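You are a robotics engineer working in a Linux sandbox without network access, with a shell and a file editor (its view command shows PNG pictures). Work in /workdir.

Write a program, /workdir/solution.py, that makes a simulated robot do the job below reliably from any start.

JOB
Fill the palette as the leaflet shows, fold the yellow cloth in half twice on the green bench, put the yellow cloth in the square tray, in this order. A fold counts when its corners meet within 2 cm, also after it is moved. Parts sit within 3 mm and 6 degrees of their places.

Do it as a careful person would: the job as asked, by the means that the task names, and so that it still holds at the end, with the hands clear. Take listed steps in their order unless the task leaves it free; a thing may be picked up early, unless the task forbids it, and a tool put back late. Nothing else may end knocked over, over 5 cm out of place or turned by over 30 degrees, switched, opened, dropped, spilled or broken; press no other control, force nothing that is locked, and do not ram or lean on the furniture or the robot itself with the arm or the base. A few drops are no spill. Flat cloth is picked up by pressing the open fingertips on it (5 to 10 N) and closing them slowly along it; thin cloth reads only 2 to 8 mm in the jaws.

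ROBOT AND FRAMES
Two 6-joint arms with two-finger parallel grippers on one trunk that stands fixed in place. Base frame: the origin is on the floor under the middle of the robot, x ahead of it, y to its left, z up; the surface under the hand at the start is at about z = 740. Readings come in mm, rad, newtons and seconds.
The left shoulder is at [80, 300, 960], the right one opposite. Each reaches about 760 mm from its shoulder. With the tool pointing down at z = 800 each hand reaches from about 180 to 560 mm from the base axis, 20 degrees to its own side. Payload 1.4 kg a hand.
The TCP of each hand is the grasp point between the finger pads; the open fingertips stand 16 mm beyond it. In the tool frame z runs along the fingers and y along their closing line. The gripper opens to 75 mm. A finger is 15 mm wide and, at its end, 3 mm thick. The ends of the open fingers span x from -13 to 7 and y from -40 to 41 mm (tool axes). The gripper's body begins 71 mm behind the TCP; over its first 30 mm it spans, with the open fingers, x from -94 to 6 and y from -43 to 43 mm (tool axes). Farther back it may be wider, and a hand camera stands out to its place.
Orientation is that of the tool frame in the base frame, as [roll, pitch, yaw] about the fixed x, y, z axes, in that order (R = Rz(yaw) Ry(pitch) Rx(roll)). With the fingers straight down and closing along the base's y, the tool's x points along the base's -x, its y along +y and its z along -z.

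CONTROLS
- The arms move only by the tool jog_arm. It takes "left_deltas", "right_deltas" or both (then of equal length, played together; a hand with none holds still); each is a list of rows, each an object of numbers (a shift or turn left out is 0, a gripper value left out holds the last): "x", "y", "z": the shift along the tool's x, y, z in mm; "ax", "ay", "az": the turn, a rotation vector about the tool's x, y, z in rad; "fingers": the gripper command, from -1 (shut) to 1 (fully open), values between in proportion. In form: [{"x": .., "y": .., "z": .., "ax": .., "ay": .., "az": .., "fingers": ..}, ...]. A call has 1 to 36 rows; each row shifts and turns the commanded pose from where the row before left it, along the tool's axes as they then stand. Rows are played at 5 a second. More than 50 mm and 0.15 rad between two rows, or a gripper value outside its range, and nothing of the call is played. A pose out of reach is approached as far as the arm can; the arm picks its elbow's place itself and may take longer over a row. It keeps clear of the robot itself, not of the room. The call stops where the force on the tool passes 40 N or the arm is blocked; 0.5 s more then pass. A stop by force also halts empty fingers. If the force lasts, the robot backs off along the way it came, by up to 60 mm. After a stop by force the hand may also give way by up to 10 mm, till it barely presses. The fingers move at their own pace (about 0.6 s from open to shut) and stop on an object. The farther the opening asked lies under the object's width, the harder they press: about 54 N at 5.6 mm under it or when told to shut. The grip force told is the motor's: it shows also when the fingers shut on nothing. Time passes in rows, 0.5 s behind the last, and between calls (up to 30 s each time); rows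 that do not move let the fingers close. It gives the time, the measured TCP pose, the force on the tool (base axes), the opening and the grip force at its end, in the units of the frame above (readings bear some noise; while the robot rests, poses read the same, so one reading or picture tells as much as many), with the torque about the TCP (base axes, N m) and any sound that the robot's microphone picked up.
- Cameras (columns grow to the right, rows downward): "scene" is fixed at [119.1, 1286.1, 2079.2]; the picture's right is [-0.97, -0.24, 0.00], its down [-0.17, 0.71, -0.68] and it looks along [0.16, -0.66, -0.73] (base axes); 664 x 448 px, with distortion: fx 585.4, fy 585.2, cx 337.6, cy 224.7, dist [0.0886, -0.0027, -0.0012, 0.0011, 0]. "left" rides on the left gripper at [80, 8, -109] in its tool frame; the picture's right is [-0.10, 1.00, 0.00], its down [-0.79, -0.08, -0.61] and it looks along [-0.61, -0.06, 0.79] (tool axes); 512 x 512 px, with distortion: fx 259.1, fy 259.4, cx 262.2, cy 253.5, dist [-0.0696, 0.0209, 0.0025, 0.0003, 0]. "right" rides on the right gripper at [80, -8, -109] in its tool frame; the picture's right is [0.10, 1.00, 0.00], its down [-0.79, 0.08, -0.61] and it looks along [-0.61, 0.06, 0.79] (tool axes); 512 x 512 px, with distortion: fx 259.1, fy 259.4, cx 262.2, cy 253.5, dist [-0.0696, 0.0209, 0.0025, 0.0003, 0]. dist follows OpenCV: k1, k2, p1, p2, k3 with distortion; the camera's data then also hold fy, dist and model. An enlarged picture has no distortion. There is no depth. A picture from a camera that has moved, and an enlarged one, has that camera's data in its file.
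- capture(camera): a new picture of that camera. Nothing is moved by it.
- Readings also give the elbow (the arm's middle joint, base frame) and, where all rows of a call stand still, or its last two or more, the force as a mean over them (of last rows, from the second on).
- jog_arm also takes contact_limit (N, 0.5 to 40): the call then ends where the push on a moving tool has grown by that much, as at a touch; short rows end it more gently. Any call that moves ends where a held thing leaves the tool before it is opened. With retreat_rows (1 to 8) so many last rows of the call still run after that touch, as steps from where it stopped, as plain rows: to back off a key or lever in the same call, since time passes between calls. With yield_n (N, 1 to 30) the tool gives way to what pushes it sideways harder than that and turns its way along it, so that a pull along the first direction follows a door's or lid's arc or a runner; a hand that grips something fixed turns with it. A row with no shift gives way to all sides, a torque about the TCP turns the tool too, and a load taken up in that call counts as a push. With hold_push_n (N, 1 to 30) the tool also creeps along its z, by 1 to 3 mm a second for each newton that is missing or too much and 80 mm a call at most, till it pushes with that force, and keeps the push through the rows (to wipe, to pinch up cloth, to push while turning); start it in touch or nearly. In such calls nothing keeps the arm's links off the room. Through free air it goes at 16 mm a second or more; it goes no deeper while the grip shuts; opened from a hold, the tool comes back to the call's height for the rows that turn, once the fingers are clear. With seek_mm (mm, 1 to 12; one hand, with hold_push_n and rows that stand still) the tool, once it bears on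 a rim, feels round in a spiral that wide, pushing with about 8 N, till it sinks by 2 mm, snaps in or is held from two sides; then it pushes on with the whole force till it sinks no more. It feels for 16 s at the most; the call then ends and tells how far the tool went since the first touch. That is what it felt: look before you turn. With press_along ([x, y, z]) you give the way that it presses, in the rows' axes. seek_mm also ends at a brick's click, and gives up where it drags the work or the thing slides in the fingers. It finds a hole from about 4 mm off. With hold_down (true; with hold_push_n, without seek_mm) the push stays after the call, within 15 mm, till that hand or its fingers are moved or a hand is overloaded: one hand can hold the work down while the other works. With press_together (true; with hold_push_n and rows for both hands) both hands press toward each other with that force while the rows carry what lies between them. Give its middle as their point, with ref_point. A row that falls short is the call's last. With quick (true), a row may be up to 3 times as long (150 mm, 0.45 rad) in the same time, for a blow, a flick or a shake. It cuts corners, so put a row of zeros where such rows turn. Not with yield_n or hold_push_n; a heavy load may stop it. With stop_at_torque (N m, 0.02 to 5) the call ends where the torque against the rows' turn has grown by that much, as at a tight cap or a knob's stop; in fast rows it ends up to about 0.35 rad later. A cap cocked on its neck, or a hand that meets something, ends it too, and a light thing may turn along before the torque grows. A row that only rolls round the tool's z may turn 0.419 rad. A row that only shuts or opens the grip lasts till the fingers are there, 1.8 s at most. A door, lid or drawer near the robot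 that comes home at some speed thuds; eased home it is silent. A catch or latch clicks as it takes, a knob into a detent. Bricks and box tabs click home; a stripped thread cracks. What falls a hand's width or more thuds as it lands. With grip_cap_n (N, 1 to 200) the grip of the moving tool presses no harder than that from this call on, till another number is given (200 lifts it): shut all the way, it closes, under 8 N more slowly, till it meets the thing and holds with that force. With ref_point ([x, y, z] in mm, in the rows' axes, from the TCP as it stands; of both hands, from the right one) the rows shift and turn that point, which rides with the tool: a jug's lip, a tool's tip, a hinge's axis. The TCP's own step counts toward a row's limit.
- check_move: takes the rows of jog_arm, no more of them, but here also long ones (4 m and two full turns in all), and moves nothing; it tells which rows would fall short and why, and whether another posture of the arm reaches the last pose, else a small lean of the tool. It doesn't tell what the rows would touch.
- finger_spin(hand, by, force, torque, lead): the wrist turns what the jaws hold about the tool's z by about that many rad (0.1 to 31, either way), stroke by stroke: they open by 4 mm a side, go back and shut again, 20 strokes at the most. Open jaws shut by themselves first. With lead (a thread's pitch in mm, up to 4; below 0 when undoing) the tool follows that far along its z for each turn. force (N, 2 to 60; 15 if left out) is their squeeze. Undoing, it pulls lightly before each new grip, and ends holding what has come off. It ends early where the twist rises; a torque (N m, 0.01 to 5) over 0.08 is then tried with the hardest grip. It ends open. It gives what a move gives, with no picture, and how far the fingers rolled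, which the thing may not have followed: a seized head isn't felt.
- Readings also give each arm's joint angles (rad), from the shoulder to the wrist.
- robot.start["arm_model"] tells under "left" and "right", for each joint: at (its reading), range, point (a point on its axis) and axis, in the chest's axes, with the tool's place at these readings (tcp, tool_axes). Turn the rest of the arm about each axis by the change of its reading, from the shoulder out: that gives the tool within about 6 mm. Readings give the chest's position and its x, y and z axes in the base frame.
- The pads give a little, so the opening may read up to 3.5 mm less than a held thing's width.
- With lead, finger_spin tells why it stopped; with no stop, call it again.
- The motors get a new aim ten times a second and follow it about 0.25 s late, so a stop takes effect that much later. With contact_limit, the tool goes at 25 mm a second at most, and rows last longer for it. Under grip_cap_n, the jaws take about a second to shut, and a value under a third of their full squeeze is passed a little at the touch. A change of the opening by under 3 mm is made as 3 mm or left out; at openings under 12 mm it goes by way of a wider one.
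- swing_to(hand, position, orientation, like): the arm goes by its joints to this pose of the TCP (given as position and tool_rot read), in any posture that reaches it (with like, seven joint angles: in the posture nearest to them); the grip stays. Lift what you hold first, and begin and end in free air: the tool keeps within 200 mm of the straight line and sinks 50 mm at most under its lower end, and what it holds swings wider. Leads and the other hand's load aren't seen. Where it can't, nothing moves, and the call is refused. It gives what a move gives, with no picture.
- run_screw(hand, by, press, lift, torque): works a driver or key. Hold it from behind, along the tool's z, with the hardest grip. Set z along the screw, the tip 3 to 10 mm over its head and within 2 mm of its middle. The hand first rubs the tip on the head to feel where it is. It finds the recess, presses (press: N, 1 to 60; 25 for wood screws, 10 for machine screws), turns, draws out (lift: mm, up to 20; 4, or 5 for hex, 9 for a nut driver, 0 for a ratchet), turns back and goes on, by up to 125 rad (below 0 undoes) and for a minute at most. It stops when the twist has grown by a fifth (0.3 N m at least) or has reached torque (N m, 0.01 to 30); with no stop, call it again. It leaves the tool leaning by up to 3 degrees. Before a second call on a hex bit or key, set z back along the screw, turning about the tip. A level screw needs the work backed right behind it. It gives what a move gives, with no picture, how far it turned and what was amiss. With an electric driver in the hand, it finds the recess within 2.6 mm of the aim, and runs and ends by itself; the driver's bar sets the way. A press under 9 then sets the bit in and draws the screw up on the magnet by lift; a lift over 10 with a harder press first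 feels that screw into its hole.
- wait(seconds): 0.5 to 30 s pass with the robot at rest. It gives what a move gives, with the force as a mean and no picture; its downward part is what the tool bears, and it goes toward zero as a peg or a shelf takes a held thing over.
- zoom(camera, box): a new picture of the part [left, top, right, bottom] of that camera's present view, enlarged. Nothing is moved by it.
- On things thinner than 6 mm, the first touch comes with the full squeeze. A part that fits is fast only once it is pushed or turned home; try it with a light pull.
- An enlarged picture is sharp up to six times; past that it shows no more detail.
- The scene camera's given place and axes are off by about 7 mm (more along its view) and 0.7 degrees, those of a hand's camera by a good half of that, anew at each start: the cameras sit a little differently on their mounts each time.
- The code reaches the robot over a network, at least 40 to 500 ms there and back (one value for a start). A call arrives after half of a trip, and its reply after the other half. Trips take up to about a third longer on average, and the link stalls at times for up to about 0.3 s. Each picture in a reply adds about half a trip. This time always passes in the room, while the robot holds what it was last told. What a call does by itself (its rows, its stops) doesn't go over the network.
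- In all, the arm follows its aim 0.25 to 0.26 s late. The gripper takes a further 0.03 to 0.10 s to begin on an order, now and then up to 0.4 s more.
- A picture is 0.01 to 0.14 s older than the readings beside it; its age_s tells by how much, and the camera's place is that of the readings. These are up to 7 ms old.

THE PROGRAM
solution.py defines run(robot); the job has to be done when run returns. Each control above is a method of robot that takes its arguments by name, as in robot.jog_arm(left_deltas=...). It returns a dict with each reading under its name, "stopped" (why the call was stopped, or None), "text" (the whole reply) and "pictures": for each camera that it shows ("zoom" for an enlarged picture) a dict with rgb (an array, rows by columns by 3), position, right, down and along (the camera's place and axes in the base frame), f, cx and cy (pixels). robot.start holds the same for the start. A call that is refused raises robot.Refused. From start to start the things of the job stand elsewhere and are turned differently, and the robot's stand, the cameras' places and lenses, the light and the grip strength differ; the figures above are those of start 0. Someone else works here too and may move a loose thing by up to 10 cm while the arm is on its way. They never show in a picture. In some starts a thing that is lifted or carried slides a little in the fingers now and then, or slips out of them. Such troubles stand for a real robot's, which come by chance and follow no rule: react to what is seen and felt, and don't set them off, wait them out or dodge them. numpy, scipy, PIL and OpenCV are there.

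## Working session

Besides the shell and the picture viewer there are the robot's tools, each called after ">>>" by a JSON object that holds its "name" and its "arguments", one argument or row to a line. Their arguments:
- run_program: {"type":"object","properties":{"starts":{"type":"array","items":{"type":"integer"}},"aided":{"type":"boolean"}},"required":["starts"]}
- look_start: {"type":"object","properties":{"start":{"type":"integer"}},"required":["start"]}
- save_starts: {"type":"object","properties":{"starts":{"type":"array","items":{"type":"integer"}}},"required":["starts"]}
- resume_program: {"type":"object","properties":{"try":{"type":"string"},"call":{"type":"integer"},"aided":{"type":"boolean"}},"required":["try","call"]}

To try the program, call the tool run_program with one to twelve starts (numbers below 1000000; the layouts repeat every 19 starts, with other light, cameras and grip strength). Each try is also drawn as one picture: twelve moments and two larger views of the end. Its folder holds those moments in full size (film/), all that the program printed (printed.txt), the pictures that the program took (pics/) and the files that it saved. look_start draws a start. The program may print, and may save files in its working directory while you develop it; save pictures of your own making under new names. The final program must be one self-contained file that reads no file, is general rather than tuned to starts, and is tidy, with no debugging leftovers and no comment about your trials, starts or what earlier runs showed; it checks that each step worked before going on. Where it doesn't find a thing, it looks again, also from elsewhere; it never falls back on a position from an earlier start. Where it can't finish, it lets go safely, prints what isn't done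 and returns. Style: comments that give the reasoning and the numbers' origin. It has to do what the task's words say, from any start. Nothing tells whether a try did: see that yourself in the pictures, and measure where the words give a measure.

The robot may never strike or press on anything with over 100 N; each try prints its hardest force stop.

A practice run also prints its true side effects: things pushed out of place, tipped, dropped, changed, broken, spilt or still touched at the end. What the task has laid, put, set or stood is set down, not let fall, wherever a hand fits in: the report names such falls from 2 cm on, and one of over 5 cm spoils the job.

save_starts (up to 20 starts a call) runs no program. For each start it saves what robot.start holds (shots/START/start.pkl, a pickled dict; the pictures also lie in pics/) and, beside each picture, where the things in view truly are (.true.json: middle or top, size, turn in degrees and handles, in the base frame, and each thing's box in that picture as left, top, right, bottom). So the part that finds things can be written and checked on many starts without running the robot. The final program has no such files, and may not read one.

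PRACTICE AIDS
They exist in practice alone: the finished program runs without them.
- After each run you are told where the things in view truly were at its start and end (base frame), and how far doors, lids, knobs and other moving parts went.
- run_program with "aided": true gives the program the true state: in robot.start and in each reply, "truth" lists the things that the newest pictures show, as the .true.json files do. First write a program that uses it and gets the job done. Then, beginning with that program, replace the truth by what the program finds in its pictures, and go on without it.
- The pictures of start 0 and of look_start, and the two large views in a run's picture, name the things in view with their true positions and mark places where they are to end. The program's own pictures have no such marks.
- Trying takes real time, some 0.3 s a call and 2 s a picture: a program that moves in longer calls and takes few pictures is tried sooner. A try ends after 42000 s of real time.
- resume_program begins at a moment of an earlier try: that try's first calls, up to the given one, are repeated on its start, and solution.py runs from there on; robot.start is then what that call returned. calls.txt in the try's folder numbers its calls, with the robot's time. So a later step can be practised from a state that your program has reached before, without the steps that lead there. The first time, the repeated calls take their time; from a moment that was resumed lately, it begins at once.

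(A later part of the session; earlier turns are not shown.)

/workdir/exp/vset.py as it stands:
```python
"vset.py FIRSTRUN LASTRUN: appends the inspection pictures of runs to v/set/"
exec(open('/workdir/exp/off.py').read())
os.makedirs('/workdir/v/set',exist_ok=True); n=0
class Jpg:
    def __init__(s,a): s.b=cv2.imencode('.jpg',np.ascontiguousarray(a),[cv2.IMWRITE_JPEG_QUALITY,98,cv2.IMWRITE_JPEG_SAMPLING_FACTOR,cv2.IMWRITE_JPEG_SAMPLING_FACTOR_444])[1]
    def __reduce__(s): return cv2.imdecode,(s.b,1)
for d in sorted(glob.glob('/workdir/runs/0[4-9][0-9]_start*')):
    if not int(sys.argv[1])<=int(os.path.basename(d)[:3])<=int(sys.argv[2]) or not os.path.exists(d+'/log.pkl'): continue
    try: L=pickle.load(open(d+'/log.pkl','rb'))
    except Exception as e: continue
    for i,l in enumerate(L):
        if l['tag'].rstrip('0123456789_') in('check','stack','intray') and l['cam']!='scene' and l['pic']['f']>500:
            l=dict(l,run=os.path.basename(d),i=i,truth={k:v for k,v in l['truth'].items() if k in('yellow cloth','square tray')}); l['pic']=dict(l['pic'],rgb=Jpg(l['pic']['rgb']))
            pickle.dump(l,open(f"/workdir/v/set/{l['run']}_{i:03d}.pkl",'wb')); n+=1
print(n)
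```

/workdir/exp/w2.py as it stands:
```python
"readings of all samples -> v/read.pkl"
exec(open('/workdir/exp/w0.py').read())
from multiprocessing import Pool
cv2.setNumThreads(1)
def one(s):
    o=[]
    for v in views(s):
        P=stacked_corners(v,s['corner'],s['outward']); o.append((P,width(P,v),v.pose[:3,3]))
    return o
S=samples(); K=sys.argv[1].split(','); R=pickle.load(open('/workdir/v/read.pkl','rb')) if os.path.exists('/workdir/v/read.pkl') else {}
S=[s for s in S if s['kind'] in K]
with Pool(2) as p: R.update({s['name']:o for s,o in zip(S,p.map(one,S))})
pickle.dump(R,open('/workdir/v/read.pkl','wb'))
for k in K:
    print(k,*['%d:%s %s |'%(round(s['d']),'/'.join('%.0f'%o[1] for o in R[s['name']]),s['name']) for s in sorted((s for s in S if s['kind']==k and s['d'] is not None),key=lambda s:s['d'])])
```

```bash
cd /workdir && for s in 2 6 9 10 19 38 14 25 28 44 47; do echo "== $s $(grep -o 'v[0-9][0-9]' runs/063_start$s/story.txt | tr '\n' ' ')"; grep -E "drag|^tray|PLOUGH left (58|62|66)" runs/063_start$s/notes.txt | cut -c1-200 | sed 's/ top.*//'; done
```

```text
== 2 v70 
tray [ 328. -216.  745.] 0.08 true [325.0, -214.0, 755.0] -85.0 log 6
tray [ 376. -279.  745.] 0.0 true [374.0, -275.0, 755.0] -90.0 log 12
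tray [382. -93. 745.] 0.08 true [380.0, -90.0, 755.0] -86.0 log 129
  PLOUGH left 58.0 w 3.4 down [1.1 2.6 3.1] slid [ 1.3 20.9  0.5] lean 0.0 0.09 [[-4, -11, 0], [-4, -11, 0], [-7, -11, 0], [-4, -10, 0]] corner [-66.8 -54.5] held [[80, 109, 21], [63, 85, 25]]
   drag -0.03 L1 [268, 195, 741] 2 [0, 2, 1] 3 [-13, 12, 12] 4 [8, -10, 6] max 31
   drag 0.03 L1 [267, 174, 741] 2 [0, 3, 1] 3 [-13, 11, 12] 4 [9, -9, 6] max 30
   drag 0.12 L1 [269, 139, 741] 2 [0, 3, 1] 3 [-13, 11, 12] 4 [9, -8, 6] max 30
   drag 0.30 L1 [274, 94, 741] 2 [0, 3, 1] 3 [-13, 11, 12] 4 [9, -8, 6] max 30
   drag 0.45 L1 [279, 68, 741] 2 [0, 2, 1] 3 [-14, 11, 12] 4 [8, -8, 8] max 29
   drag 0.62 L1 [287, 28, 747] 2 [0, 1, 1] 3 [-17, 5, -5] 4 [2, -4, 20] max 33
   drag 0.80 L1 [288, -16, 746] 2 [0, 1, 1] 3 [-17, 9, 5] 4 [3, -15, 6] max 31
   drag 0.92 L1 [290, -39, 746] 2 [0, 1, 1] 3 [-17, 9, 5] 4 [3, -16, 6] max 32
   drag 1.00 L1 [290, -51, 746] 2 [1, 0, 1] 3 [-17, 8, 5] 4 [4, -16, 6] max 32
tray L1 [290, -51, 746] 2 [1, 1, 1] 3 [-17, 8, 5] 4 [4, -15, 7] max 31
tray [ 382. -237.  745.] 0.0 true [379.0, -235.0, 755.0] -90.0 log 142
== 6 v70 v52 
tray [ 337. -138.  745.] -0.05 true [339.0, -134.0, 755.0] -94.0 log 6
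tray [ 337. -138.  745.] -0.05 true [339.0, -134.0, 755.0] -94.0 log 12
tray [ 379. -297.  745.] 0.0 true [380.0, -295.0, 755.0] -90.0 log 18
tray [ 379. -105.  745.] 0.08 true [381.0, -101.0, 755.0] -85.0 log 62
  PLOUGH left 58.0 w 8.6 down [2.1 1.2 2. ] slid [ 0.  24.6  0.5] lean 0.0 0.08 [[-2, -7, 0], [-3, -6, -1], [-4, -6, 0], [-4, -7, -1]] corner [-68.1 -52.8] held [[72, 115, 35], [73, 113, 33]]
   drag -0.03 L1 [274, 184, 741] 2 [2, 8, 1] 3 [-1, 23, 0] 4 [-2, 20, 3] max 23
   drag 0.03 L1 [276, 166, 741] 2 [2, 7, 1] 3 [-1, 23, 0] 4 [-2, 20, 3] max 23
   drag 0.12 L1 [278, 133, 741] 2 [2, 8, 1] 3 [-2, 24, 0] 4 [-2, 20, 3] max 24
   drag 0.30 L1 [281, 86, 741] 2 [2, 8, 1] 3 [-2, 24, 0] 4 [-2, 21, 4] max 24
   drag 0.45 L1 [286, 67, 741] 2 [3, 7, 0] 3 [0, 23, 0] 4 [-2, 19, 3] max 23
   drag 0.62 L1 [292, 18, 745] 2 [2, 4, 0] 3 [-3, 18, -2] 4 [-5, 17, 2] max 18
   drag 0.80 L1 [292, -19, 746] 2 [2, 4, 1] 3 [-3, 15, 12] 4 [-3, 14, 13] max 19
   drag 0.92 L1 [295, -38, 746] 2 [2, 4, 1] 3 [-2, 16, 0] 4 [-3, 15, 4] max 16
   drag 1.00 L1 [297, -51, 746] 2 [1, 4, 1] 3 [-3, 17, 0] 4 [-4, 15, 4] max 17
tray L1 [297, -50, 746] 2 [1, 4, 1] 3 [-3, 16, 0] 4 [-4, 14, 4] max 16
tray [ 382. -258.  745.] 0.0 true [384.0, -256.0, 755.0] -90.0 log 79
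tray [ 382. -294.  745.] 0.0 true [383.0, -291.0, 755.0] -90.0 log 97
tray [ 361. -132.  745.] -0.03 true [364.0, -127.0, 755.0] -92.0 log 154
  PLOUGH left 58.0 w 6.9 down [1.6 2.4 2.8] slid [ 1.6 19.6  0.3] lean 0.0 -0.03 [[0, -3, 0], [-1, -3, 0], [0, -2, 0], [-4, -8, 2]] corner [-54.8 -47. ] held [[53, 116, 31], [59, 106, 22]]
   drag -0.03 L1 [298, 187, 741] 2 [0, 5, 1] 3 [-6, 4, 5] 4 [-16, -8, 10] max 22
   drag 0.03 L1 [290, 170, 741] 2 [0, 6, 1] 3 [-6, 4, 5] 4 [-15, -8, 11] max 23
   drag 0.12 L1 [279, 133, 741] 2 [-1, 6, 1] 3 [-6, 3, 5] 4 [-14, -10, 11] max 23
   drag 0.30 L1 [273, 83, 741] 2 [-1, 6, 1] 3 [-7, 3, 5] 4 [-14, -11, 11] max 24
   drag 0.45 L1 [273, 57, 741] 2 [-1, 6, 1] 3 [-6, 3, 5] 4 [-13, -10, 11] max 22
   drag 0.62 L1 [264, 14, 745] 2 [-2, 3, 1] 3 [-5, 4, 13] 4 [-13, -10, 26] max 31
   drag 0.80 L1 [265, -31, 746] 2 [-2, 3, 8] 3 [-3, -3, 20] 4 [-6, -16, 27] max 32
   drag 0.92 L1 [266, -53, 746] 2 [-3, 2, 2] 3 [-4, -3, 17] 4 [-7, -17, 26] max 32
   drag 1.00 L1 [267, -65, 746] 2 [-3, 2, 2] 3 [-6, -3, 16] 4 [-8, -19, 27] max 34
tray L1 [267, -65, 746] 2 [-3, 3, 2] 3 [-6, -3, 16] 4 [-8, -20, 27] max 35
tray [ 379. -264.  745.] 0.0 true [381.0, -261.0, 755.0] -90.0 log 167
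== 9 v70 v52 
tray [ 394. -240.  745.] -0.16 true [395.0, -236.0, 755.0] -99.0 log 6
tray [ 382. -291.  745.] 0.0 true [384.0, -288.0, 755.0] -90.0 log 12
tray [ 370. -111.  745.] 0.05 true [371.0, -108.0, 755.0] -87.0 log 54
  PLOUGH left 58.0 w 9.0 down [1.6 2.1 3.2] slid [-0.6 24.   0.2] lean 0.0 0.05 [[-1, -5, 0], [-2, -5, 0], [-3, -5, 0], [-5, -5, 0]] corner [-69.2 -51.6] held [[73, 111, 29], [73, 104, 25]]
   drag -0.03 L1 [272, 198, 741] 2 [-1, 5, 1] 3 [0, 4, 6] 4 [1, -2, 11] max 12
   drag 0.03 L1 [280, 181, 741] 2 [0, 6, 1] 3 [1, 4, 6] 4 [1, -2, 11] max 13
   drag 0.12 L1 [277, 149, 741] 2 [-1, 6, 1] 3 [0, 5, 6] 4 [0, -1, 11] max 12
   drag 0.30 L1 [279, 104, 741] 2 [0, 6, 1] 3 [1, 5, 6] 4 [1, -1, 11] max 12
   drag 0.45 L1 [279, 74, 741] 2 [-1, 6, 1] 3 [0, 5, 6] 4 [0, 0, 11] max 12
   drag 0.62 L1 [281, 30, 744] 2 [-2, 4, -1] 3 [-1, 6, 4] 4 [-3, 1, 15] max 16
   drag 0.80 L1 [283, -15, 746] 2 [-2, 3, 1] 3 [-1, 4, 5] 4 [-2, -6, 11] max 13
   drag 0.92 L1 [284, -34, 746] 2 [-1, 3, 1] 3 [-1, 4, 5] 4 [-2, -6, 10] max 13
   drag 1.00 L1 [285, -50, 746] 2 [-2, 4, 1] 3 [-1, 4, 5] 4 [-3, -6, 10] max 13
tray L1 [285, -50, 746] 2 [-2, 3, 1] 3 [-1, 3, 5] 4 [-4, -8, 9] max 14
tray [ 379. -252.  745.] 0.0 true [380.0, -250.0, 755.0] -89.0 log 71
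tray [ 382. -288.  745.] 0.0 true [384.0, -284.0, 755.0] -89.0 log 90
tray [ 433. -105.  745.] 0.1 true [433.0, -101.0, 755.0] -83.0 log 132
  PLOUGH left 58.0 w 9.3 down [0.8 2.4 2.9] slid [-1.6 20.1  0.2] lean 0.0 0.11 [[-1, -4, 0], [-2, -5, 0], [0, -6, 2], [-1, -10, 4]] corner [-47.1 -54. ] held [[51, 118, 25], [54, 104, 17]]
   drag -0.03 L1 [328, 192, 741] 2 [2, 3, 0] 3 [-19, 9, 8] 4 [-22, -9, 15] max 31
   drag 0.03 L1 [326, 176, 741] 2 [2, 2, 1] 3 [-20, 7, 8] 4 [-22, -10, 14] max 30
   drag 0.12 L1 [327, 144, 741] 2 [3, 1, 0] 3 [-18, 6, 8] 4 [-21, -12, 13] max 30
   drag 0.30 L1 [332, 96, 741] 2 [3, 2, 0] 3 [-18, 7, 7] 4 [-21, -11, 12] max 30
   drag 0.45 L1 [336, 70, 741] 2 [4, 4, 0] 3 [-18, 9, 4] 4 [-20, -8, 9] max 28
   drag 0.62 L1 [332, 25, 747] 2 [9, -2, -1] 3 [-12, 6, 3] 4 [-15, -3, 24] max 35
   drag 0.80 L1 [327, -22, 750] 2 [20, 5, -2] 3 [0, 10, 5] 4 [-3, -10, 5] max 28
   drag 0.92 L1 [328, -44, 751] 2 [21, 5, -3] 3 [1, 10, 4] 4 [-2, -9, 5] max 28
   drag 1.00 L1 [334, -58, 753] 2 [21, 5, -5] 3 [1, 10, 3] 4 [-2, -11, 3] max 29
tray L1 [334, -57, 752] 2 [20, 4, -4] 3 [1, 10, 3] 4 [-3, -12, 3] max 29
tray [ 382. -258.  745.] 0.0 true [384.0, -254.0, 755.0] -89.0 log 145
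tray [ 382. -288.  745.] 0.0 true [384.0, -285.0, 755.0] -90.0 log 164
== 10 v70 
tray [ 424. -273.  745.] 0.05 true [422.0, -273.0, 755.0] -86.0 log 6
tray [ 424. -273.  745.] 0.05 true [422.0, -273.0, 755.0] -86.0 log 12
tray [ 394. -294.  745.] 0.0 true [393.0, -293.0, 755.0] -91.0 log 18
tray [ 376. -120.  745.] 0.0 true [376.0, -117.0, 755.0] -90.0 log 60
  PLOUGH left 58.0 w 3.2 down [2.8 1.1 2.3] slid [-3.3 28.4  0.8] lean 0.0 0.03 [[5, 0, 0], [5, 0, 0], [4, -1, -1], [2, 1, 0]] corner [-71.4 -48.9] held [[62, 116, 29], [59, 113, 28]]
   drag -0.03 L1 [301, 202, 741] 2 [5, 3, 0] 3 [5, 6, 8] 4 [7, 3, 9] max 12
   drag 0.03 L1 [299, 180, 741] 2 [5, 4, 0] 3 [5, 7, 8] 4 [6, 4, 9] max 12
   drag 0.12 L1 [297, 142, 741] 2 [5, 4, 0] 3 [4, 7, 8] 4 [5, 4, 9] max 11
   drag 0.30 L1 [297, 97, 741] 2 [5, 4, 0] 3 [4, 7, 9] 4 [6, 4, 10] max 12
   drag 0.45 L1 [299, 70, 741] 2 [5, 4, 1] 3 [3, 7, 6] 4 [5, 4, 8] max 10
   drag 0.62 L1 [293, 20, 744] 2 [2, 0, -2] 3 [1, 9, 5] 4 [3, 10, 9] max 15
   drag 0.80 L1 [296, -20, 746] 2 [4, 3, 0] 3 [2, 6, 9] 4 [5, 7, 12] max 15
   drag 0.92 L1 [298, -42, 746] 2 [5, 3, 0] 3 [3, 6, 10] 4 [6, 7, 12] max 15
   drag 1.00 L1 [301, -56, 746] 2 [4, 3, 0] 3 [3, 6, 10] 4 [6, 7, 12] max 15
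tray L1 [301, -56, 746] 2 [4, 3, 0] 3 [3, 6, 10] 4 [5, 5, 12] max 14
tray [ 385. -261.  745.] 0.0 true [384.0, -258.0, 755.0] -91.0 log 77
tray [ 385. -291.  745.] 0.0 true [382.0, -291.0, 755.0] -91.0 log 96
== 19 v70 
tray [ 304. -294.  745.] 0.13 true [305.0, -291.0, 755.0] -82.0 log 6
tray [ 304. -294.  745.] 0.13 true [305.0, -291.0, 755.0] -82.0 log 12
tray [ 379. -300.  745.] 0.0 true [380.0, -297.0, 755.0] -90.0 log 18
tray [ 367. -108.  745.] 0.0 true [371.0, -104.0, 755.0] -91.0 log 60
  PLOUGH left 58.0 w 11.2 down [0.3 1.  2.1] slid [ 0.7 17.4  0.3] lean 0.0 0.0 [[-11, -9, 0], [-12, -9, -1], [-12, -10, -1], [-12, -13, -1]] corner [-70.2 -47. ] held [[81, 118, 26], [82, 109, 24]]
   drag -0.03 L1 [274, 198, 741] 2 [0, 3, 6] 3 [-1, 7, 8] 4 [-2, -2, 9] max 11
   drag 0.03 L1 [276, 191, 741] 2 [1, 3, 6] 3 [-1, 8, 9] 4 [-2, -2, 10] max 12
   drag 0.12 L1 [280, 163, 741] 2 [0, 3, 6] 3 [-2, 7, 9] 4 [-3, -2, 10] max 12
   drag 0.30 L1 [286, 112, 741] 2 [-1, 4, 5] 3 [-3, 9, 8] 4 [-6, 1, 9] max 12
   drag 0.45 L1 [293, 85, 741] 2 [0, 5, 4] 3 [-3, 10, 7] 4 [-6, 4, 8] max 13
   drag 0.62 L1 [295, 39, 741] 2 [-1, 6, 2] 3 [-4, 10, 2] 4 [-8, 6, 9] max 13
   drag 0.80 L1 [301, 1, 757] 2 [0, -1, 10] 3 [-5, 2, 17] 4 [-6, 1, 19] max 20
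   drag 0.92 L1 [300, -17, 746] 2 [-1, 5, 4] 3 [-6, 8, 7] 4 [-8, 4, 9] max 13
   drag 1.00 L1 [300, -33, 746] 2 [-1, 4, 4] 3 [-6, 8, 8] 4 [-8, 3, 9] max 13
tray L1 [299, -33, 746] 2 [0, 4, 5] 3 [-5, 7, 8] 4 [-8, 0, 9] max 12
tray [ 379. -264.  745.] 0.0 true [381.0, -262.0, 755.0] -89.0 log 77
tray [ 382. -294.  745.] 0.0 true [385.0, -291.0, 755.0] -90.0 log 96
== 38 v70 v52 
tray [ 304. -294.  745.] 0.13 true [305.0, -291.0, 755.0] -82.0 log 6
tray [ 304. -291.  745.] 0.13 true [305.0, -291.0, 755.0] -82.0 log 12
tray [ 382. -297.  745.] 0.0 true [382.0, -295.0, 755.0] -90.0 log 18
tray [ 349. -105.  745.] 0.03 true [350.0, -100.0, 755.0] -88.0 log 62
  PLOUGH left 58.0 w 3.6 down [1.5 1.3 3.7] slid [ 0.2 21.3  0.6] lean 0.0 0.05 [[-1, -7, -1], [-2, -6, -1], [-2, -6, 0], [-2, -9, 1]] corner [-69.1 -50.8] held [[74, 114, 28], [76, 105, 22]]
   drag -0.03 L1 [247, 194, 743] 2 [2, 7, 2] 3 [-1, 4, 6] 4 [-3, -7, 8] max 16
   drag 0.03 L1 [247, 177, 743] 2 [1, 6, 2] 3 [-2, 4, 5] 4 [-4, -7, 8] max 15
   drag 0.12 L1 [248, 145, 743] 2 [1, 6, 2] 3 [-1, 4, 5] 4 [-3, -6, 9] max 14
   drag 0.30 L1 [252, 101, 743] 2 [2, 6, 1] 3 [-1, 4, 5] 4 [-3, -7, 9] max 16
   drag 0.45 L1 [254, 71, 742] 2 [1, 6, 1] 3 [-2, 5, 4] 4 [-3, -4, 11] max 15
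   drag 0.62 L1 [259, 29, 748] 2 [-2, 3, -1] 3 [-5, 8, 8] 4 [-8, 2, 29] max 31
   drag 0.80 L1 [259, -13, 748] 2 [0, 5, 2] 3 [-2, 5, 5] 4 [-4, -8, 9] max 15
   drag 0.92 L1 [261, -35, 748] 2 [0, 5, 2] 3 [-2, 5, 5] 4 [-4, -8, 9] max 15
   drag 1.00 L1 [263, -47, 748] 2 [0, 5, 2] 3 [-2, 5, 5] 4 [-4, -8, 9] max 15
tray L1 [263, -47, 748] 2 [0, 5, 2] 3 [-2, 5, 5] 4 [-4, -7, 9] max 14
tray [ 379. -261.  745.] 0.0 true [380.0, -260.0, 755.0] -90.0 log 79
tray [ 382. -291.  745.] 0.0 true [381.0, -290.0, 755.0] -90.0 log 98
tray [ 436. -108.  745.] 0.21 true [438.0, -104.0, 755.0] -78.0 log 172
  PLOUGH left 58.0 w 4.8 down [0.8 2.  2.7] slid [-3.7 21.6  0.7] lean 0.0 0.21 [[0, -2, 0], [0, -2, -1], [0, -3, 0], [-1, -5, 0]] corner [-42.1 -57.8] held [[48, 119, 31], [55, 109, 26]]
== 14 v52 
tray [ 352. -210.  745.] 0.16 true [352.0, -205.0, 755.0] -82.0 log 6
tray [ 382. -279.  745.] -0.03 true [382.0, -275.0, 755.0] -91.0 log 12
tray [397. -81. 745.] 0.0 true [397.0, -74.0, 755.0] -88.0 log 126
  PLOUGH left 58.0 w 5.3 down [2.3 1.  2.8] slid [ 0.3 20.6  1.2] lean 0.0 0.05 [[1, -2, 0], [0, -2, 0], [-7, -7, 6], [-6, -14, 7]] corner [-52.1 -49.3] held [[50, 109, 17], [52, 105, 13]]
   drag -0.03 L1 [308, 221, 741] 2 [4, 12, 3] 3 [1, -6, 19] 4 [-3, -13, 23] max 33
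   drag 0.03 L1 [300, 202, 741] 2 [3, 12, 4] 3 [1, -6, 19] 4 [-2, -13, 23] max 32
   drag 0.12 L1 [294, 155, 741] 2 [2, 12, 3] 3 [2, -6, 17] 4 [-1, -12, 22] max 31
   drag 0.30 L1 [296, 114, 741] 2 [2, 12, 3] 3 [2, -6, 17] 4 [-1, -12, 21] max 30
   drag 0.45 L1 [300, 90, 741] 2 [2, 10, 2] 3 [1, -6, 18] 4 [-1, -6, 22] max 26
   drag 0.62 L1 [301, 52, 748] 2 [-4, 5, 5] 3 [1, -8, 42] 4 [-3, -10, 46] max 47
   drag 0.80 L1 [297, 9, 746] 2 [0, 3, 4] 3 [4, -16, 17] 4 [0, -19, 21] max 28
   drag 0.92 L1 [298, -15, 746] 2 [0, 3, 4] 3 [4, -17, 17] 4 [1, -20, 21] max 29
   drag 1.00 L1 [301, -25, 746] 2 [0, 3, 5] 3 [3, -17, 17] 4 [0, -20, 21] max 29
tray L1 [301, -25, 746] 2 [0, 3, 4] 3 [3, -16, 16] 4 [0, -18, 21] max 28
tray [ 394. -243.  745.] 0.0 true [394.0, -236.0, 755.0] -92.0 log 139
tray [ 382. -276.  745.] 0.0 true [382.0, -271.0, 755.0] -91.0 log 158
== 25 v52 
tray [ 337. -138.  745.] -0.05 true [339.0, -134.0, 755.0] -94.0 log 6
tray [ 337. -141.  745.] -0.08 true [339.0, -134.0, 755.0] -94.0 log 12
tray [ 379. -300.  745.] 0.0 true [383.0, -297.0, 755.0] -90.0 log 18
tray [ 373. -102.  745.] 0.0 true [375.0, -96.0, 755.0] -90.0 log 66
  PLOUGH left 58.0 w 9.2 down [1.4 1.7 3.6] slid [-0.6 22.6  0.6] lean 0.0 0.0 [[-1, -6, 0], [-1, -6, 0], [-1, -5, 0], [-2, -4, 0]] corner [-53.4 -47.7] held [[54, 109, 36], [50, 110, 34]]
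   drag -0.03 L1 [296, 208, 741] 2 [3, 4, 1] 3 [-2, 13, 2] 4 [-7, 1, 7] max 14
   drag 0.03 L1 [291, 186, 741] 2 [2, 4, 1] 3 [-3, 13, 2] 4 [-8, 1, 7] max 14
   drag 0.12 L1 [288, 151, 741] 2 [3, 4, 1] 3 [-2, 13, 2] 4 [-7, 3, 6] max 13
   drag 0.30 L1 [287, 102, 741] 2 [3, 4, 1] 3 [-2, 14, 3] 4 [-7, 3, 7] max 14
   drag 0.45 L1 [286, 73, 741] 2 [2, 4, 0] 3 [-3, 14, 0] 4 [-8, 3, 3] max 14
   drag 0.62 L1 [286, 35, 755] 2 [1, 1, 1] 3 [-4, 14, 1] 4 [-10, 3, 11] max 16
   drag 0.80 L1 [286, -15, 746] 2 [1, 2, 1] 3 [-5, 14, 6] 4 [-7, 2, 9] max 16
   drag 0.92 L1 [287, -36, 746] 2 [1, 2, 1] 3 [-5, 14, 6] 4 [-8, 2, 9] max 16
   drag 1.00 L1 [285, -52, 746] 2 [1, 2, 1] 3 [-5, 14, 5] 4 [-8, 2, 8] max 16
tray L1 [285, -51, 746] 2 [1, 1, 1] 3 [-5, 14, 5] 4 [-7, 2, 8] max 16
tray [ 376. -264.  745.] 0.0 true [380.0, -259.0, 755.0] -90.0 log 83
tray [ 382. -297.  745.] 0.0 true [384.0, -293.0, 755.0] -90.0 log 102
== 28 v52 
tray [ 397. -240.  745.] -0.16 true [395.0, -236.0, 755.0] -99.0 log 6
tray [ 391. -288.  745.] -0.03 true [390.0, -285.0, 755.0] -91.0 log 12
tray [ 376. -102.  745.] 0.0 true [375.0, -98.0, 755.0] -89.0 log 54
  PLOUGH left 58.0 w 9.9 down [1.1 1.9 4.2] slid [ 2.4 20.1  0.7] lean 0.0 0.02 [[-17, -13, 0], [-18, -13, 0], [-20, -13, 1], [-21, -20, -2]] corner [-51.9 -49.1] held [[77, 109, 28], [77, 99, 20]]
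   drag -0.03 L1 [258, 169, 741] 2 [-2, 3, 1] 3 [-6, 16, 6] 4 [-5, 8, 14] max 18
   drag 0.03 L1 [257, 156, 741] 2 [-1, 4, 1] 3 [-5, 16, 6] 4 [-4, 9, 13] max 18
   drag 0.12 L1 [257, 124, 741] 2 [-1, 3, 1] 3 [-5, 16, 6] 4 [-5, 8, 13] max 18
   drag 0.30 L1 [260, 82, 741] 2 [-2, 4, 1] 3 [-6, 16, 6] 4 [-5, 9, 14] max 18
   drag 0.45 L1 [264, 51, 741] 2 [-2, 4, 0] 3 [-7, 17, 1] 4 [-6, 15, 12] max 20
   drag 0.62 L1 [269, 21, 766] 2 [-2, 0, 2] 3 [-7, 12, 1] 4 [-8, 7, 10] max 15
   drag 0.80 L1 [272, -27, 746] 2 [-2, 1, 2] 3 [-2, 12, 17] 4 [-2, 8, 21] max 23
   drag 0.92 L1 [273, -48, 746] 2 [-3, 1, 2] 3 [-3, 12, 16] 4 [-3, 8, 21] max 23
   drag 1.00 L1 [273, -62, 746] 2 [-2, 1, 2] 3 [-3, 13, 16] 4 [-3, 8, 20] max 22
tray L1 [273, -62, 746] 2 [-2, 1, 2] 3 [-3, 13, 16] 4 [-3, 9, 20] max 22
tray [ 382. -252.  745.] 0.0 true [381.0, -250.0, 755.0] -90.0 log 71
tray [ 379. -285.  745.] -0.03 true [380.0, -283.0, 755.0] -90.0 log 89
== 44 v52 
tray [ 337. -138.  745.] -0.05 true [339.0, -134.0, 755.0] -94.0 log 6
tray [ 337. -138.  745.] -0.05 true [339.0, -134.0, 755.0] -94.0 log 12
tray [ 376. -300.  745.] 0.0 true [377.0, -296.0, 755.0] -90.0 log 18
tray [ 364. -111.  745.] 0.0 true [368.0, -105.0, 755.0] -88.0 log 72
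  PLOUGH left 58.0 w 10.0 down [1.  2.5 2.8] slid [ 0.9 24.7  0.3] lean 0.0 0.03 [[-2, -4, 0], [-2, -3, 0], [-3, -4, 0], [-2, -3, 0]] corner [-51.5 -50.1] held [[57, 124, 35], [58, 110, 25]]
   drag -0.03 L1 [280, 184, 741] 2 [0, 1, 1] 3 [-17, 22, 3] 4 [-18, 7, 11] max 28
   drag 0.03 L1 [278, 175, 741] 2 [-1, 1, 1] 3 [-20, 17, 0] 4 [-21, 1, 10] max 26
   drag 0.12 L1 [272, 142, 741] 2 [0, 1, 1] 3 [-21, 15, 0] 4 [-20, -1, 11] max 26
   drag 0.30 L1 [271, 95, 741] 2 [0, 1, 1] 3 [-22, 15, 0] 4 [-20, -1, 10] max 27
   drag 0.45 L1 [272, 72, 741] 2 [0, 1, 1] 3 [-21, 9, 3] 4 [-20, -6, 12] max 24
   drag 0.62 L1 [272, 29, 743] 2 [-1, 1, 2] 3 [-22, -1, 0] 4 [-23, -4, 21] max 31
   drag 0.80 L1 [275, -14, 746] 2 [-1, 1, 2] 3 [-13, 2, 22] 4 [-9, -12, 26] max 30
   drag 0.92 L1 [278, -30, 746] 2 [-1, 0, 2] 3 [-16, 2, 19] 4 [-13, -12, 23] max 29
   drag 1.00 L1 [277, -46, 746] 2 [-1, 1, 2] 3 [-15, 3, 19] 4 [-11, -11, 23] max 28
tray L1 [277, -46, 746] 2 [-1, 1, 2] 3 [-15, 3, 20] 4 [-11, -11, 23] max 28
tray [ 382. -264.  745.] 0.0 true [385.0, -260.0, 755.0] -90.0 log 89
tray [ 382. -297.  745.] 0.0 true [386.0, -292.0, 755.0] -90.0 log 108
== 47 v52 
tray [ 394. -237.  745.] -0.16 true [395.0, -236.0, 755.0] -99.0 log 6
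tray [ 388. -282.  745.] 0.0 true [387.0, -280.0, 755.0] -90.0 log 12
tray [379. -90. 745.] 0.0 true [380.0, -88.0, 755.0] -90.0 log 54
  PLOUGH left 58.0 w 10.9 down [1.2 2.1 2.6] slid [ 0.2 22.2  0.3] lean 0.0 0.0 [[-3, -6, 0], [-4, -6, -1], [-5, -6, 0], [-5, -5, -1]] corner [-53. -48.] held [[55, 113, 34], [54, 113, 30]]
   drag -0.03 L1 [291, 213, 742] 2 [-1, 2, 2] 3 [1, 20, 2] 4 [2, 18, 6] max 20
   drag 0.03 L1 [288, 203, 742] 2 [-1, 2, 2] 3 [1, 20, 2] 4 [1, 14, 8] max 20
   drag 0.12 L1 [282, 168, 742] 2 [-1, 1, 2] 3 [-1, 19, 2] 4 [-1, 13, 8] max 19
   drag 0.30 L1 [279, 121, 742] 2 [-1, 1, 2] 3 [-2, 18, 2] 4 [-1, 12, 8] max 18
   drag 0.45 L1 [282, 96, 741] 2 [-2, 2, 2] 3 [-2, 17, 2] 4 [-2, 7, 9] max 17
   drag 0.62 L1 [281, 54, 741] 2 [-2, 1, 1] 3 [-4, 15, 4] 4 [-5, 4, 12] max 16
   drag 0.80 L1 [278, 10, 749] 2 [-2, 1, 4] 3 [-2, 0, 25] 4 [-2, -7, 22] max 25
   drag 0.92 L1 [279, -9, 746] 2 [-2, 1, 3] 3 [-3, 12, 12] 4 [-3, 2, 14] max 17
   drag 1.00 L1 [279, -24, 746] 2 [-1, 1, 2] 3 [-3, 11, 11] 4 [-3, 0, 12] max 16
tray L1 [279, -24, 746] 2 [-1, 1, 2] 3 [-3, 11, 11] 4 [-3, 0, 12] max 16
tray [ 379. -249.  745.] 0.0 true [381.0, -246.0, 755.0] -90.0 log 71
tray [ 382. -282.  745.] 0.0 true [382.0, -280.0, 755.0] -89.0 log 89
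```

```bash
cd /workdir && cat exp/w0.py exp/w3.py exp/off.py; ls v/set | sed 's/_start.*//' | uniq -c; time python3 exp/vset.py 63 63
```

```text
"harness for the corner check: samples() gives pairs of pictures, with the truth where it is known"
exec(open('/workdir/exp/off.py').read())
import g4,re
exec(open('/workdir/exp/endgap.py').read().split('for n,c in')[0].replace('C={','END={'))
RUNS={'061':END}
def view_of(j):
    if isinstance(j,str): return mkview(pickle.load(open(j,'rb')))
    a=Arm(j['cam'],_st); rgb=cv2.imread(j['png'])[...,::-1].copy()
    a.read=camera_pose(j)@inverse(a.given_mount); a.width=75.
    g=rgb[:200:4,::4].reshape(-1,3).astype(float); h,s=hue_and_saturation(g); ok=(s<.35)&(g[:,1]>g[:,0])&(g[:,1]>40); m=np.median(g[ok],axis=0) if ok.sum()>200 else np.array([.905,1,.82]); a.white_balance=(np.array([.905,1,.82])/m*m[1]).astype('f4')
    return View(dict(j,rgb=rgb,dist=np.zeros(5)),a)
def views(s): return [view_of(j) for j in s['pics']]
def build(first=53):
    out={}
    for f in sorted(glob.glob('/workdir/v/set/*.pkl')):
        if int(os.path.basename(f)[:3])<first: continue
        l=pickle.load(open(f,'rb')); t=l['tag']; v=mkview(l); C=np.array(l['truth']['yellow cloth']['own_corners']); mid=v.on_plane(np.array([256.,256.]),745)
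        C=C[np.argsort(norm(C-mid))[:2 if t=='check1' else 4]]; c=C.mean(0); m=np.array(l['truth']['yellow cloth']['centre']); d=norm(C[:,None]-C).max()
        if d>70: continue
        out.setdefault((l['run'],t,l['cam'],round(d,1)),dict(name='%s/%s/%d'%(l['run'][1:3],l['run'][9:],l['i']),kind=t,d=d,C=C,pics=[],corner=at_height(c,745),outward=level(np.pi*.75*np.sign(c[1]-m[1])),cam=l['cam']))['pics'].append(f)
    out=list(out.values())
    for run,ends in RUNS.items():
      for n in ends:
        S=g4.seq(run,n)
        for i,(kind,g,p) in enumerate(S):
            cam='right' if kind[-1]=='r' else 'left'; js=[dict(j,cam=cam) for j in p]
            s=dict(name='%s/%d'%(n,p[0]['k']),kind='check1' if kind[0]=='F' else 'intray' if kind[0]=='I' else 'stack',d=None,C=None,pics=js,corner=at_height(view_of(js[1]).on_plane(np.array([256.,256.]),742),745),outward=level(np.pi*.75*(1 if cam=='left' else -1)),cam=cam,read=g)
            if i==len(S)-1 and kind[0]=='I': C=np.array(ends[n]); s['d']=norm(C[:,None]-C).max()
            out.append(s)
    pickle.dump(out,open('/workdir/v/samples.pkl','wb'))
def samples():
    if not os.path.exists('/workdir/v/samples.pkl'): build()
    return pickle.load(open('/workdir/v/samples.pkl','rb'))
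def width(P,v):
    if P is None: return 99
    ray=unit(P[0]-v.pose[:3,3]); A=P-np.outer(P@ray,ray); return norm(A[:,None]-A).max()
"shows samples: w3.py cols size names"
exec(open('/workdir/exp/w0.py').read())
S={s['name']:s for s in samples()}; R=pickle.load(open('/workdir/v/read.pkl','rb')); ims=[];tags=[]
for n in sys.argv[3:]:
    s=S[n]
    for v,(P,w,_) in list(zip(views(s),R[n]))[:2]:
        c=v.project(P[1] if P is not None else s['corner']).round().astype(int); im=bgr(v).astype('f4'); im=np.clip(im+1.2*(im-blur(im,3)),0,255)
        x0,y0=np.clip(c[0]-110,0,292),np.clip(c[1]-45,0,292); im=im[y0:y0+220,x0:x0+220]; im=np.clip(im*215/np.percentile(im[...,2],95),0,255).astype('u1'); im=cv2.resize(im,None,fx=2,fy=2,interpolation=cv2.INTER_CUBIC)
        Q=lambda p:tuple(((v.project(p)-[x0,y0])*2).round().astype(int))
        if P is not None:
            for p in P: cv2.circle(im,Q(p),6,(0,0,255),1)
        if s['C'] is not None:
            for p in s['C']: cv2.circle(im,Q(p),3,(255,0,0),-1); cv2.putText(im,'%d'%(p[2]-740),Q(p+[0,-2,0]),0,.5,(255,255,255),1)
        ims.append(im); tags.append('%s %s/%.0f'%(n,'?' if s['d'] is None else round(s['d']),w))
sheet(ims,int(sys.argv[1]),int(sys.argv[2]),tags=tags)
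"offline helpers"
import sys,glob,os
sys.path.insert(0,'/workdir/exp'); from sheet import sheet
for f in sorted(glob.glob('/workdir/src/[1-8]*.py')): exec(compile(open(f).read(),f,'exec'))
import pickle,time
np.set_printoptions(precision=1,suppress=True,linewidth=200)
def load(run):
    run=run if os.path.exists(run) else '/workdir/runs/'+run
    L=pickle.load(open(f'{run}/log.pkl','rb')); S=pickle.load(open(f'{run}/state.pkl','rb')); return L,S
_st=pickle.load(open('/workdir/shots/0/start.pkl','rb'))
def mkarm(l):
    a=Arm(l['cam'],_st); a.given_mount=l['given']; e=np.r_[l['errors'],np.zeros(len(USUAL_ERRORS)-len(l['errors']))]; a.set_errors(e); a.white_balance=l['wb']; return a
def mkview(l,a=None):
    a=a or mkarm(l); a.read=l['read']; a.width=l['width']; return View(l['pic'],a)
def bgr(v): return np.ascontiguousarray(v.colour.clip(0,255).astype('u1')[:,:,::-1])
def truth_pose(t): return pose(t['centre'],rot_z(t['yaw']*DEG))
     56 044
      6 046
      2 047
     62 048
     81 049
     86 050
     94 051
     16 052
     94 053
    223 056
    102 058
     24 059
    147 060
172
real	0m2.715s
user	0m2.505s
sys	0m0.302s
```

```bash
cd /workdir && rm -f v/samples.pkl && time python3 exp/w2.py stack,intray,check1
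```

```text
stack 9:8/7 60/44/52 | 9:6/4 58/19/58 | 9:11/9 60/21/46 | 10:6/2 58/9/52 | 11:13/11 58/2/52 | 11:9/1 63/38/164 | 11:6/2 60/38/135 | 11:5/5 63/25/58 | 12:11/10 58/6/58 | 12:14/13 59/14/46 | 12:6/5 63/19/52 | 12:10/8 60/21/147 | 12:14/12 63/38/54 | 13:12/17 58/44/58 | 13:13/24 63/9/46 | 13:11/8 58/21/52 | 13:12/14 60/47/46 | 13:10/11 60/38/52 | 14:14/14 59/28/46 | 14:21/20 53/44/50 | 14:13/13 63/10/52 | 15:11/10 53/6/40 | 15:15/14 63/38/52 | 15:12/6 63/6/146 | 16:14/13 60/25/52 | 16:28/12 53/38/40 | 16:15/14 53/47/40 | 16:10/10 59/38/52 | 16:15/13 59/2/46 | 16:15/12 56/72/169 | 16:16/14 59/25/57 | 16:13/12 63/14/118 | 17:13/13 59/21/46 | 18:10/17 58/10/58 | 18:15/13 60/9/46 | 19:17/4 58/47/52 | 19:48/38 53/21/40 | 19:18/5 63/47/46 | 20:15/15 60/28/100 | 20:9/7 59/19/52 | 20:19/17 53/19/42 | 20:18/18 53/19/40 | 21:26/31 56/65/424 | 21:14/19 56/65/165 | 21:47/7 63/28/46 | 21:43/35 53/21/42 | 21:26/26 56/64/134 | 21:20/21 63/2/86 | 21:20/21 59/44/52 | 22:18/16 56/69/468 | 22:17/17 59/9/50 | 22:14/13 53/2/42 | 22:23/23 60/25/166 | 22:28/18 56/62/146 | 23:22/22 60/28/46 | 23:27/21 59/6/52 | 23:21/22 58/25/58 | 23:22/20 60/2/46 | 23:22/2 63/6/54 | 23:21/1 63/6/52 | 23:22/24 53/9/40 | 23:27/26 53/28/40 | 23:23/23 53/9/42 | 23:25/18 56/73/225 | 23:17/18 60/19/52 | 24:14/14 58/14/53 | 24:22/20 60/6/52 | 24:52/49 56/69/201 | 24:19/20 58/28/52 | 24:25/25 53/28/42 | 25:22/21 56/77/151 | 25:10/10 63/9/124 | 25:19/18 56/68/146 | 25:16/16 56/75/155 | 25:23/17 53/44/141 | 26:45/27 56/64/223 | 27:24/26 53/2/130 | 27:26/27 63/2/84 | 28:26/19 53/2/132 | 28:19/18 63/38/127 | 28:58/58 53/2/40 | 28:19/19 63/38/129 | 29:17/16 63/44/64 | 29:29 60/19/127 | 29:10/13 63/2/121 | 30:18/17 63/44/62 | 30:27/20 53/44/139 | 31:14/13 60/9/156 | 31:16/32 60/10/114 | 31:26/26 56/64/302 | 32:57/53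 59/47/47 | 32:31/32 56/77/256 | 33:31/28 53/14/69 | 33:33/35 63/21/47 | 33:36/26 56/73/153 | 35:11/14 59/10/52 | 41:34/20 63/2/48 | 44:41/26 53/28/150 | 61:58/58 60/21/116 |
intray 9:3/2 105/907 | 10:10/9 58/6/90 | 10:11/9 58/6/83 | 11:9/9 58/19/77 | 11:11/11 101/1565 | 11:10/9 60/38/148 | 12:12/9 60/21/59 | 12:9/8 63/19/65 | 12:9/4 58/21/72 | 13:6/5 58/21/65 | 14:13/12 63/9/59 | 14:10/8 63/10/65 | 14:11/10 60/21/160 | 14:14/14 100/711 | 14:15/13 63/38/67 | 14:13/12 60/38/65 | 15:14/16 60/28/113 | 16:14/14 63/25/71 | 16:17/13 60/47/59 | 16:13/13 63/47/59 | 16:14/13 56/72/182 | 16:7/2 53/38/68 | 16:15/14 58/14/72 | 16:3/1 63/6/67 | 16:16/11 60/9/59 | 17:15/14 58/47/72 | 17:17/17 58/25/77 | 17:13/14 58/14/79 | 17:12/5 107/791 | 17:14/9 103/891 | 18:18/17 60/44/65 | 18:16/16 106/1388 | 18:16/16 58/47/65 | 19:15/17 56/75/168 | 19:20/19 109/1864 | 20:20/13 58/28/65 | 21:20/19 58/44/72 | 22:19/17 53/2/154 | 22:9/8 63/28/59 | 22:19/20 58/9/65 | 23:51 56/69/481 | 24:14/12 56/68/159 | 25:23/24 56/64/321 | 25:19/21 111/3152 | 25:27/28 102/2380 | 25:26/25 53/44/169 | 26:6/5 104/3614 | 26:25/24 110/3452 | 27:37/24 56/62/165 | 27:27/27 56/73/238 | 28:24/25 63/14/131 | 28:16/15 63/44/77 | 28:17/12 108/2894 | 28:29/30 56/77/164 | 28:26/28 60/25/65 | 29:22/21 63/9/137 | 31:27/27 58/2/73 | 31:27/30 56/65/178 | 31:23/20 63/2/134 | 31:17/16 60/9/169 | 31:28/28 58/2/66 | 32:35/34 53/28/64 | 33:33/32 60/10/127 | 35:20/22 63/6/159 | 36:27/32 58/10/78 | 39:42/42 53/6/62 | 39:34/37 53/14/97 | 43:43/41 53/19/64 | 44:44/44 53/44/78 | 49:28/50 56/77/269 |
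check1 2:11/5 58/47/32 | 3:9/4 58/14/33 | 3:4/1 63/21/69 | 3:10/14 58/38/38 | 3:4/4 60/25/152 | 3:3/1 60/44/38 | 4:1/1 60/6/38 | 4:5/2 63/2/107 | 4:4/4 63/6/132 | 4:5/4 63/10/40 | 5:7/3 63/9/110 | 5:3/3 60/38/40 | 5:1/0 60/38/38 | 5:6/5 63/25/46 | 5:2/1 60/14/48 | 5:1 53/38/28 | 5:5 53/47/28 | 5:6/4 60/25/38 | 5:5/5 60/21/32 | 6:7/0 63/14/32 | 6:6/6 63/25/44 | 6:1/1 63/47/32 | 6:20/7 56/77/242 | 6:7/7 60/19/40 | 6:7/7 63/38/112 | 6:6/6 60/44/40 | 6:5 53/25/28 | 6:6/5 60/21/133 | 6:1/1 60/28/32 | 6:7/7 63/47/34 | 6:1/1 56/64/120 | 6:2/2 56/73/120 | 6:6/6 60/19/38 | 6:6/7 60/2/32 | 7:7/6 63/28/34 | 7:7/4 60/28/34 | 7:1/1 58/6/38 | 7:8/7 60/2/64 | 7:5/3/5/5 63/2/32 | 7:27 53/14/57 | 7:24 53/19/28 | 7:39/2 56/64/209 | 7:0/0 58/28/32 | 7:3/1 60/47/32 | 7:7/7 63/19/40 | 7:8 53/25/29 | 7:1/1 58/9/32 | 7:0/1 63/28/32 | 7:8/6 63/6/40 | 7:19 53/44/127 | 7:10/9 63/38/114 | 7:8/6/8/4 63/44/39 | 8:7 53/21/28 | 8:8/7 58/2/32 | 8:1/0 58/44/38 | 8:7/8 60/21/34 | 8:8/9 58/21/34 | 8:8/8 63/9/34 | 8:17 53/28/29 | 8:2/2 56/68/132 | 8:1/1 58/25/38 | 8:30/8 58/47/34 | 8:0/1 60/21/100 | 8:8/8 60/47/34 | 8:14/8 63/19/137 | 8:9/9 63/38/40 | 9:8 53/38/29 | 9:9/9 58/19/40 | 9:9/3 60/9/32 | 9:2 53/9/28 | 9:6/3 56/64/288 | 9:21 53/21/29 | 9:7 53/28/28 | 9:8/9 60/9/141 | 9:21/12 56/73/211 | 9:10/10 58/38/40 | 10:14/9 63/38/150 | 10:18/15 63/38/38 | 10:6/4 58/19/38 | 10:41/10 58/9/34 | 10:10/9 60/25/154 | 10:11/10 63/9/112 | 10:7 53/2/28 | 10:10/8 56/77/207 | 10:13/11 60/44/182 | 10:13/6 56/69/186 | 10:26/13 56/77/136 | 10:10/10 63/9/32 | 10:8/5 63/19/38 | 11:9/11 56/75/141 | 11:28/27 60/2/66 | 11:10/10 63/6/38 | 11:11 53/6/29 | 11:10/10 63/6/134 | 11:29 53/19/29 | 11:8/9 58/21/32 | 11:9/7 63/21/125 | 11:12/12 63/21/34 | 11:12/8 56/69/282 | 12:18 53/28/137 | 12:9/9 56/65/151 | 12:18 53/2/29 | 12:11 53/2/118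 | 12:1/1 56/72/155 | 12:18 53/44/39 | 12:11/11 63/21/32 | 12:1/12 60/28/88 | 13:12/13 56/64/141 | 13:16/13 56/77/138 | 13:1/1 60/19/114 | 13:13/12 63/10/38 | 13:13/12 60/21/135 | 13:38/20 56/73/139 | 13:14/13 58/28/34 | 13:12/4 56/65/410 | 14:9 53/6/28 | 14:30/27 63/14/34 | 14:12/12 58/10/40 | 14:11/12 63/14/104 | 14:13/11 60/38/122 | 14:14/11 60/6/40 | 14:14/13/16/12 63/44/41 | 14:11/6 56/69/303 | 14:13/11 63/38/152 | 14:14/15 60/19/112 | 15:14/15 56/68/134 | 15:20/16 56/64/122 | 15:15/13 58/44/40 | 15:16/12 60/9/34 | 16:16 53/9/29 | 16:55/49 56/65/268 | 16:22 53/44/38 | 16:16/17 56/65/153 | 16:53 53/10/43 | 16:18/17 63/14/106 | 17:14/11 56/77/209 | 17:11/10 63/2/109 | 17:23 53/47/29 | 17:20/20 56/69/455 | 17:13/14 58/6/40 | 17:13/6 56/62/132 | 17:13/12 58/2/34 | 17:22/21 56/73/213 | 17:36 53/25/59 | 18:11/17 56/64/211 | 18:28/15 60/6/109 | 18:13/11 60/28/86 | 18:12/14 60/25/40 | 18:15/14 60/2/34 | 18:19/19 56/62/134 | 18:23 53/28/138 | 18:20/19 63/2/72 | 19:21 53/14/58 | 19:32/26 63/44/122 | 19:23/22 60/38/120 | 20:14/7 56/69/301 | 20:10/9 63/2/34 | 20:18/25 60/14/50 | 21:25/21 56/65/412 | 21:21/22 58/25/40 | 21:13/12 56/69/188 | 22:18/20 58/14/35 | 22:41/31 56/73/141 | 22:25/27 63/28/144 | 23:9 53/10/42 | 23:11/12 58/10/38 | 23:56/53 56/73/122 | 23:23/24/24/24 56/65/297 | 23:22/20 56/72/157 | 24:24/24 56/65/285 | 24:19/17 56/69/453 | 24:14 53/44/128 | 25:1/0 60/10/99 | 25:18/18 60/10/101 | 26:26/25 56/65/287 | 26:62/24 56/77/244 | 27:23/24 60/21/102 | 28:56/13 63/19/139 | 28:41/21 63/21/71 | 28:16/16 60/9/143 | 30:29/29 63/10/158 | 30:42 53/2/119 | 31:44/10 63/25/159 | 31:26/25 63/21/127 | 31:30/23 56/64/290 | 32:25 53/14/31 | 33:39 53/25/58 | 34:24/23 60/44/180 | 35:55/56 56/65/299 | 36:38/37 56/64/192 | 37:48/49 56/69/284 | 42:39/40 60/6/111 | 43:24/22 56/75/143 |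 43:46 53/14/30 | 48:34/40 60/14/32 | 52:64/46 56/65/310 |
real	2m39.816s
user	4m58.661s
sys	0m1.561s
```

```bash
cd /workdir && python3 exp/w3.py 6 330 63/14/34 63/25/159 63/28/144 63/44/122 63/21/71 63/19/139 63/10/158 63/21/127 63/2/72 63/44/77 63/28/59 63/9/124
```

```text
(no output)
```

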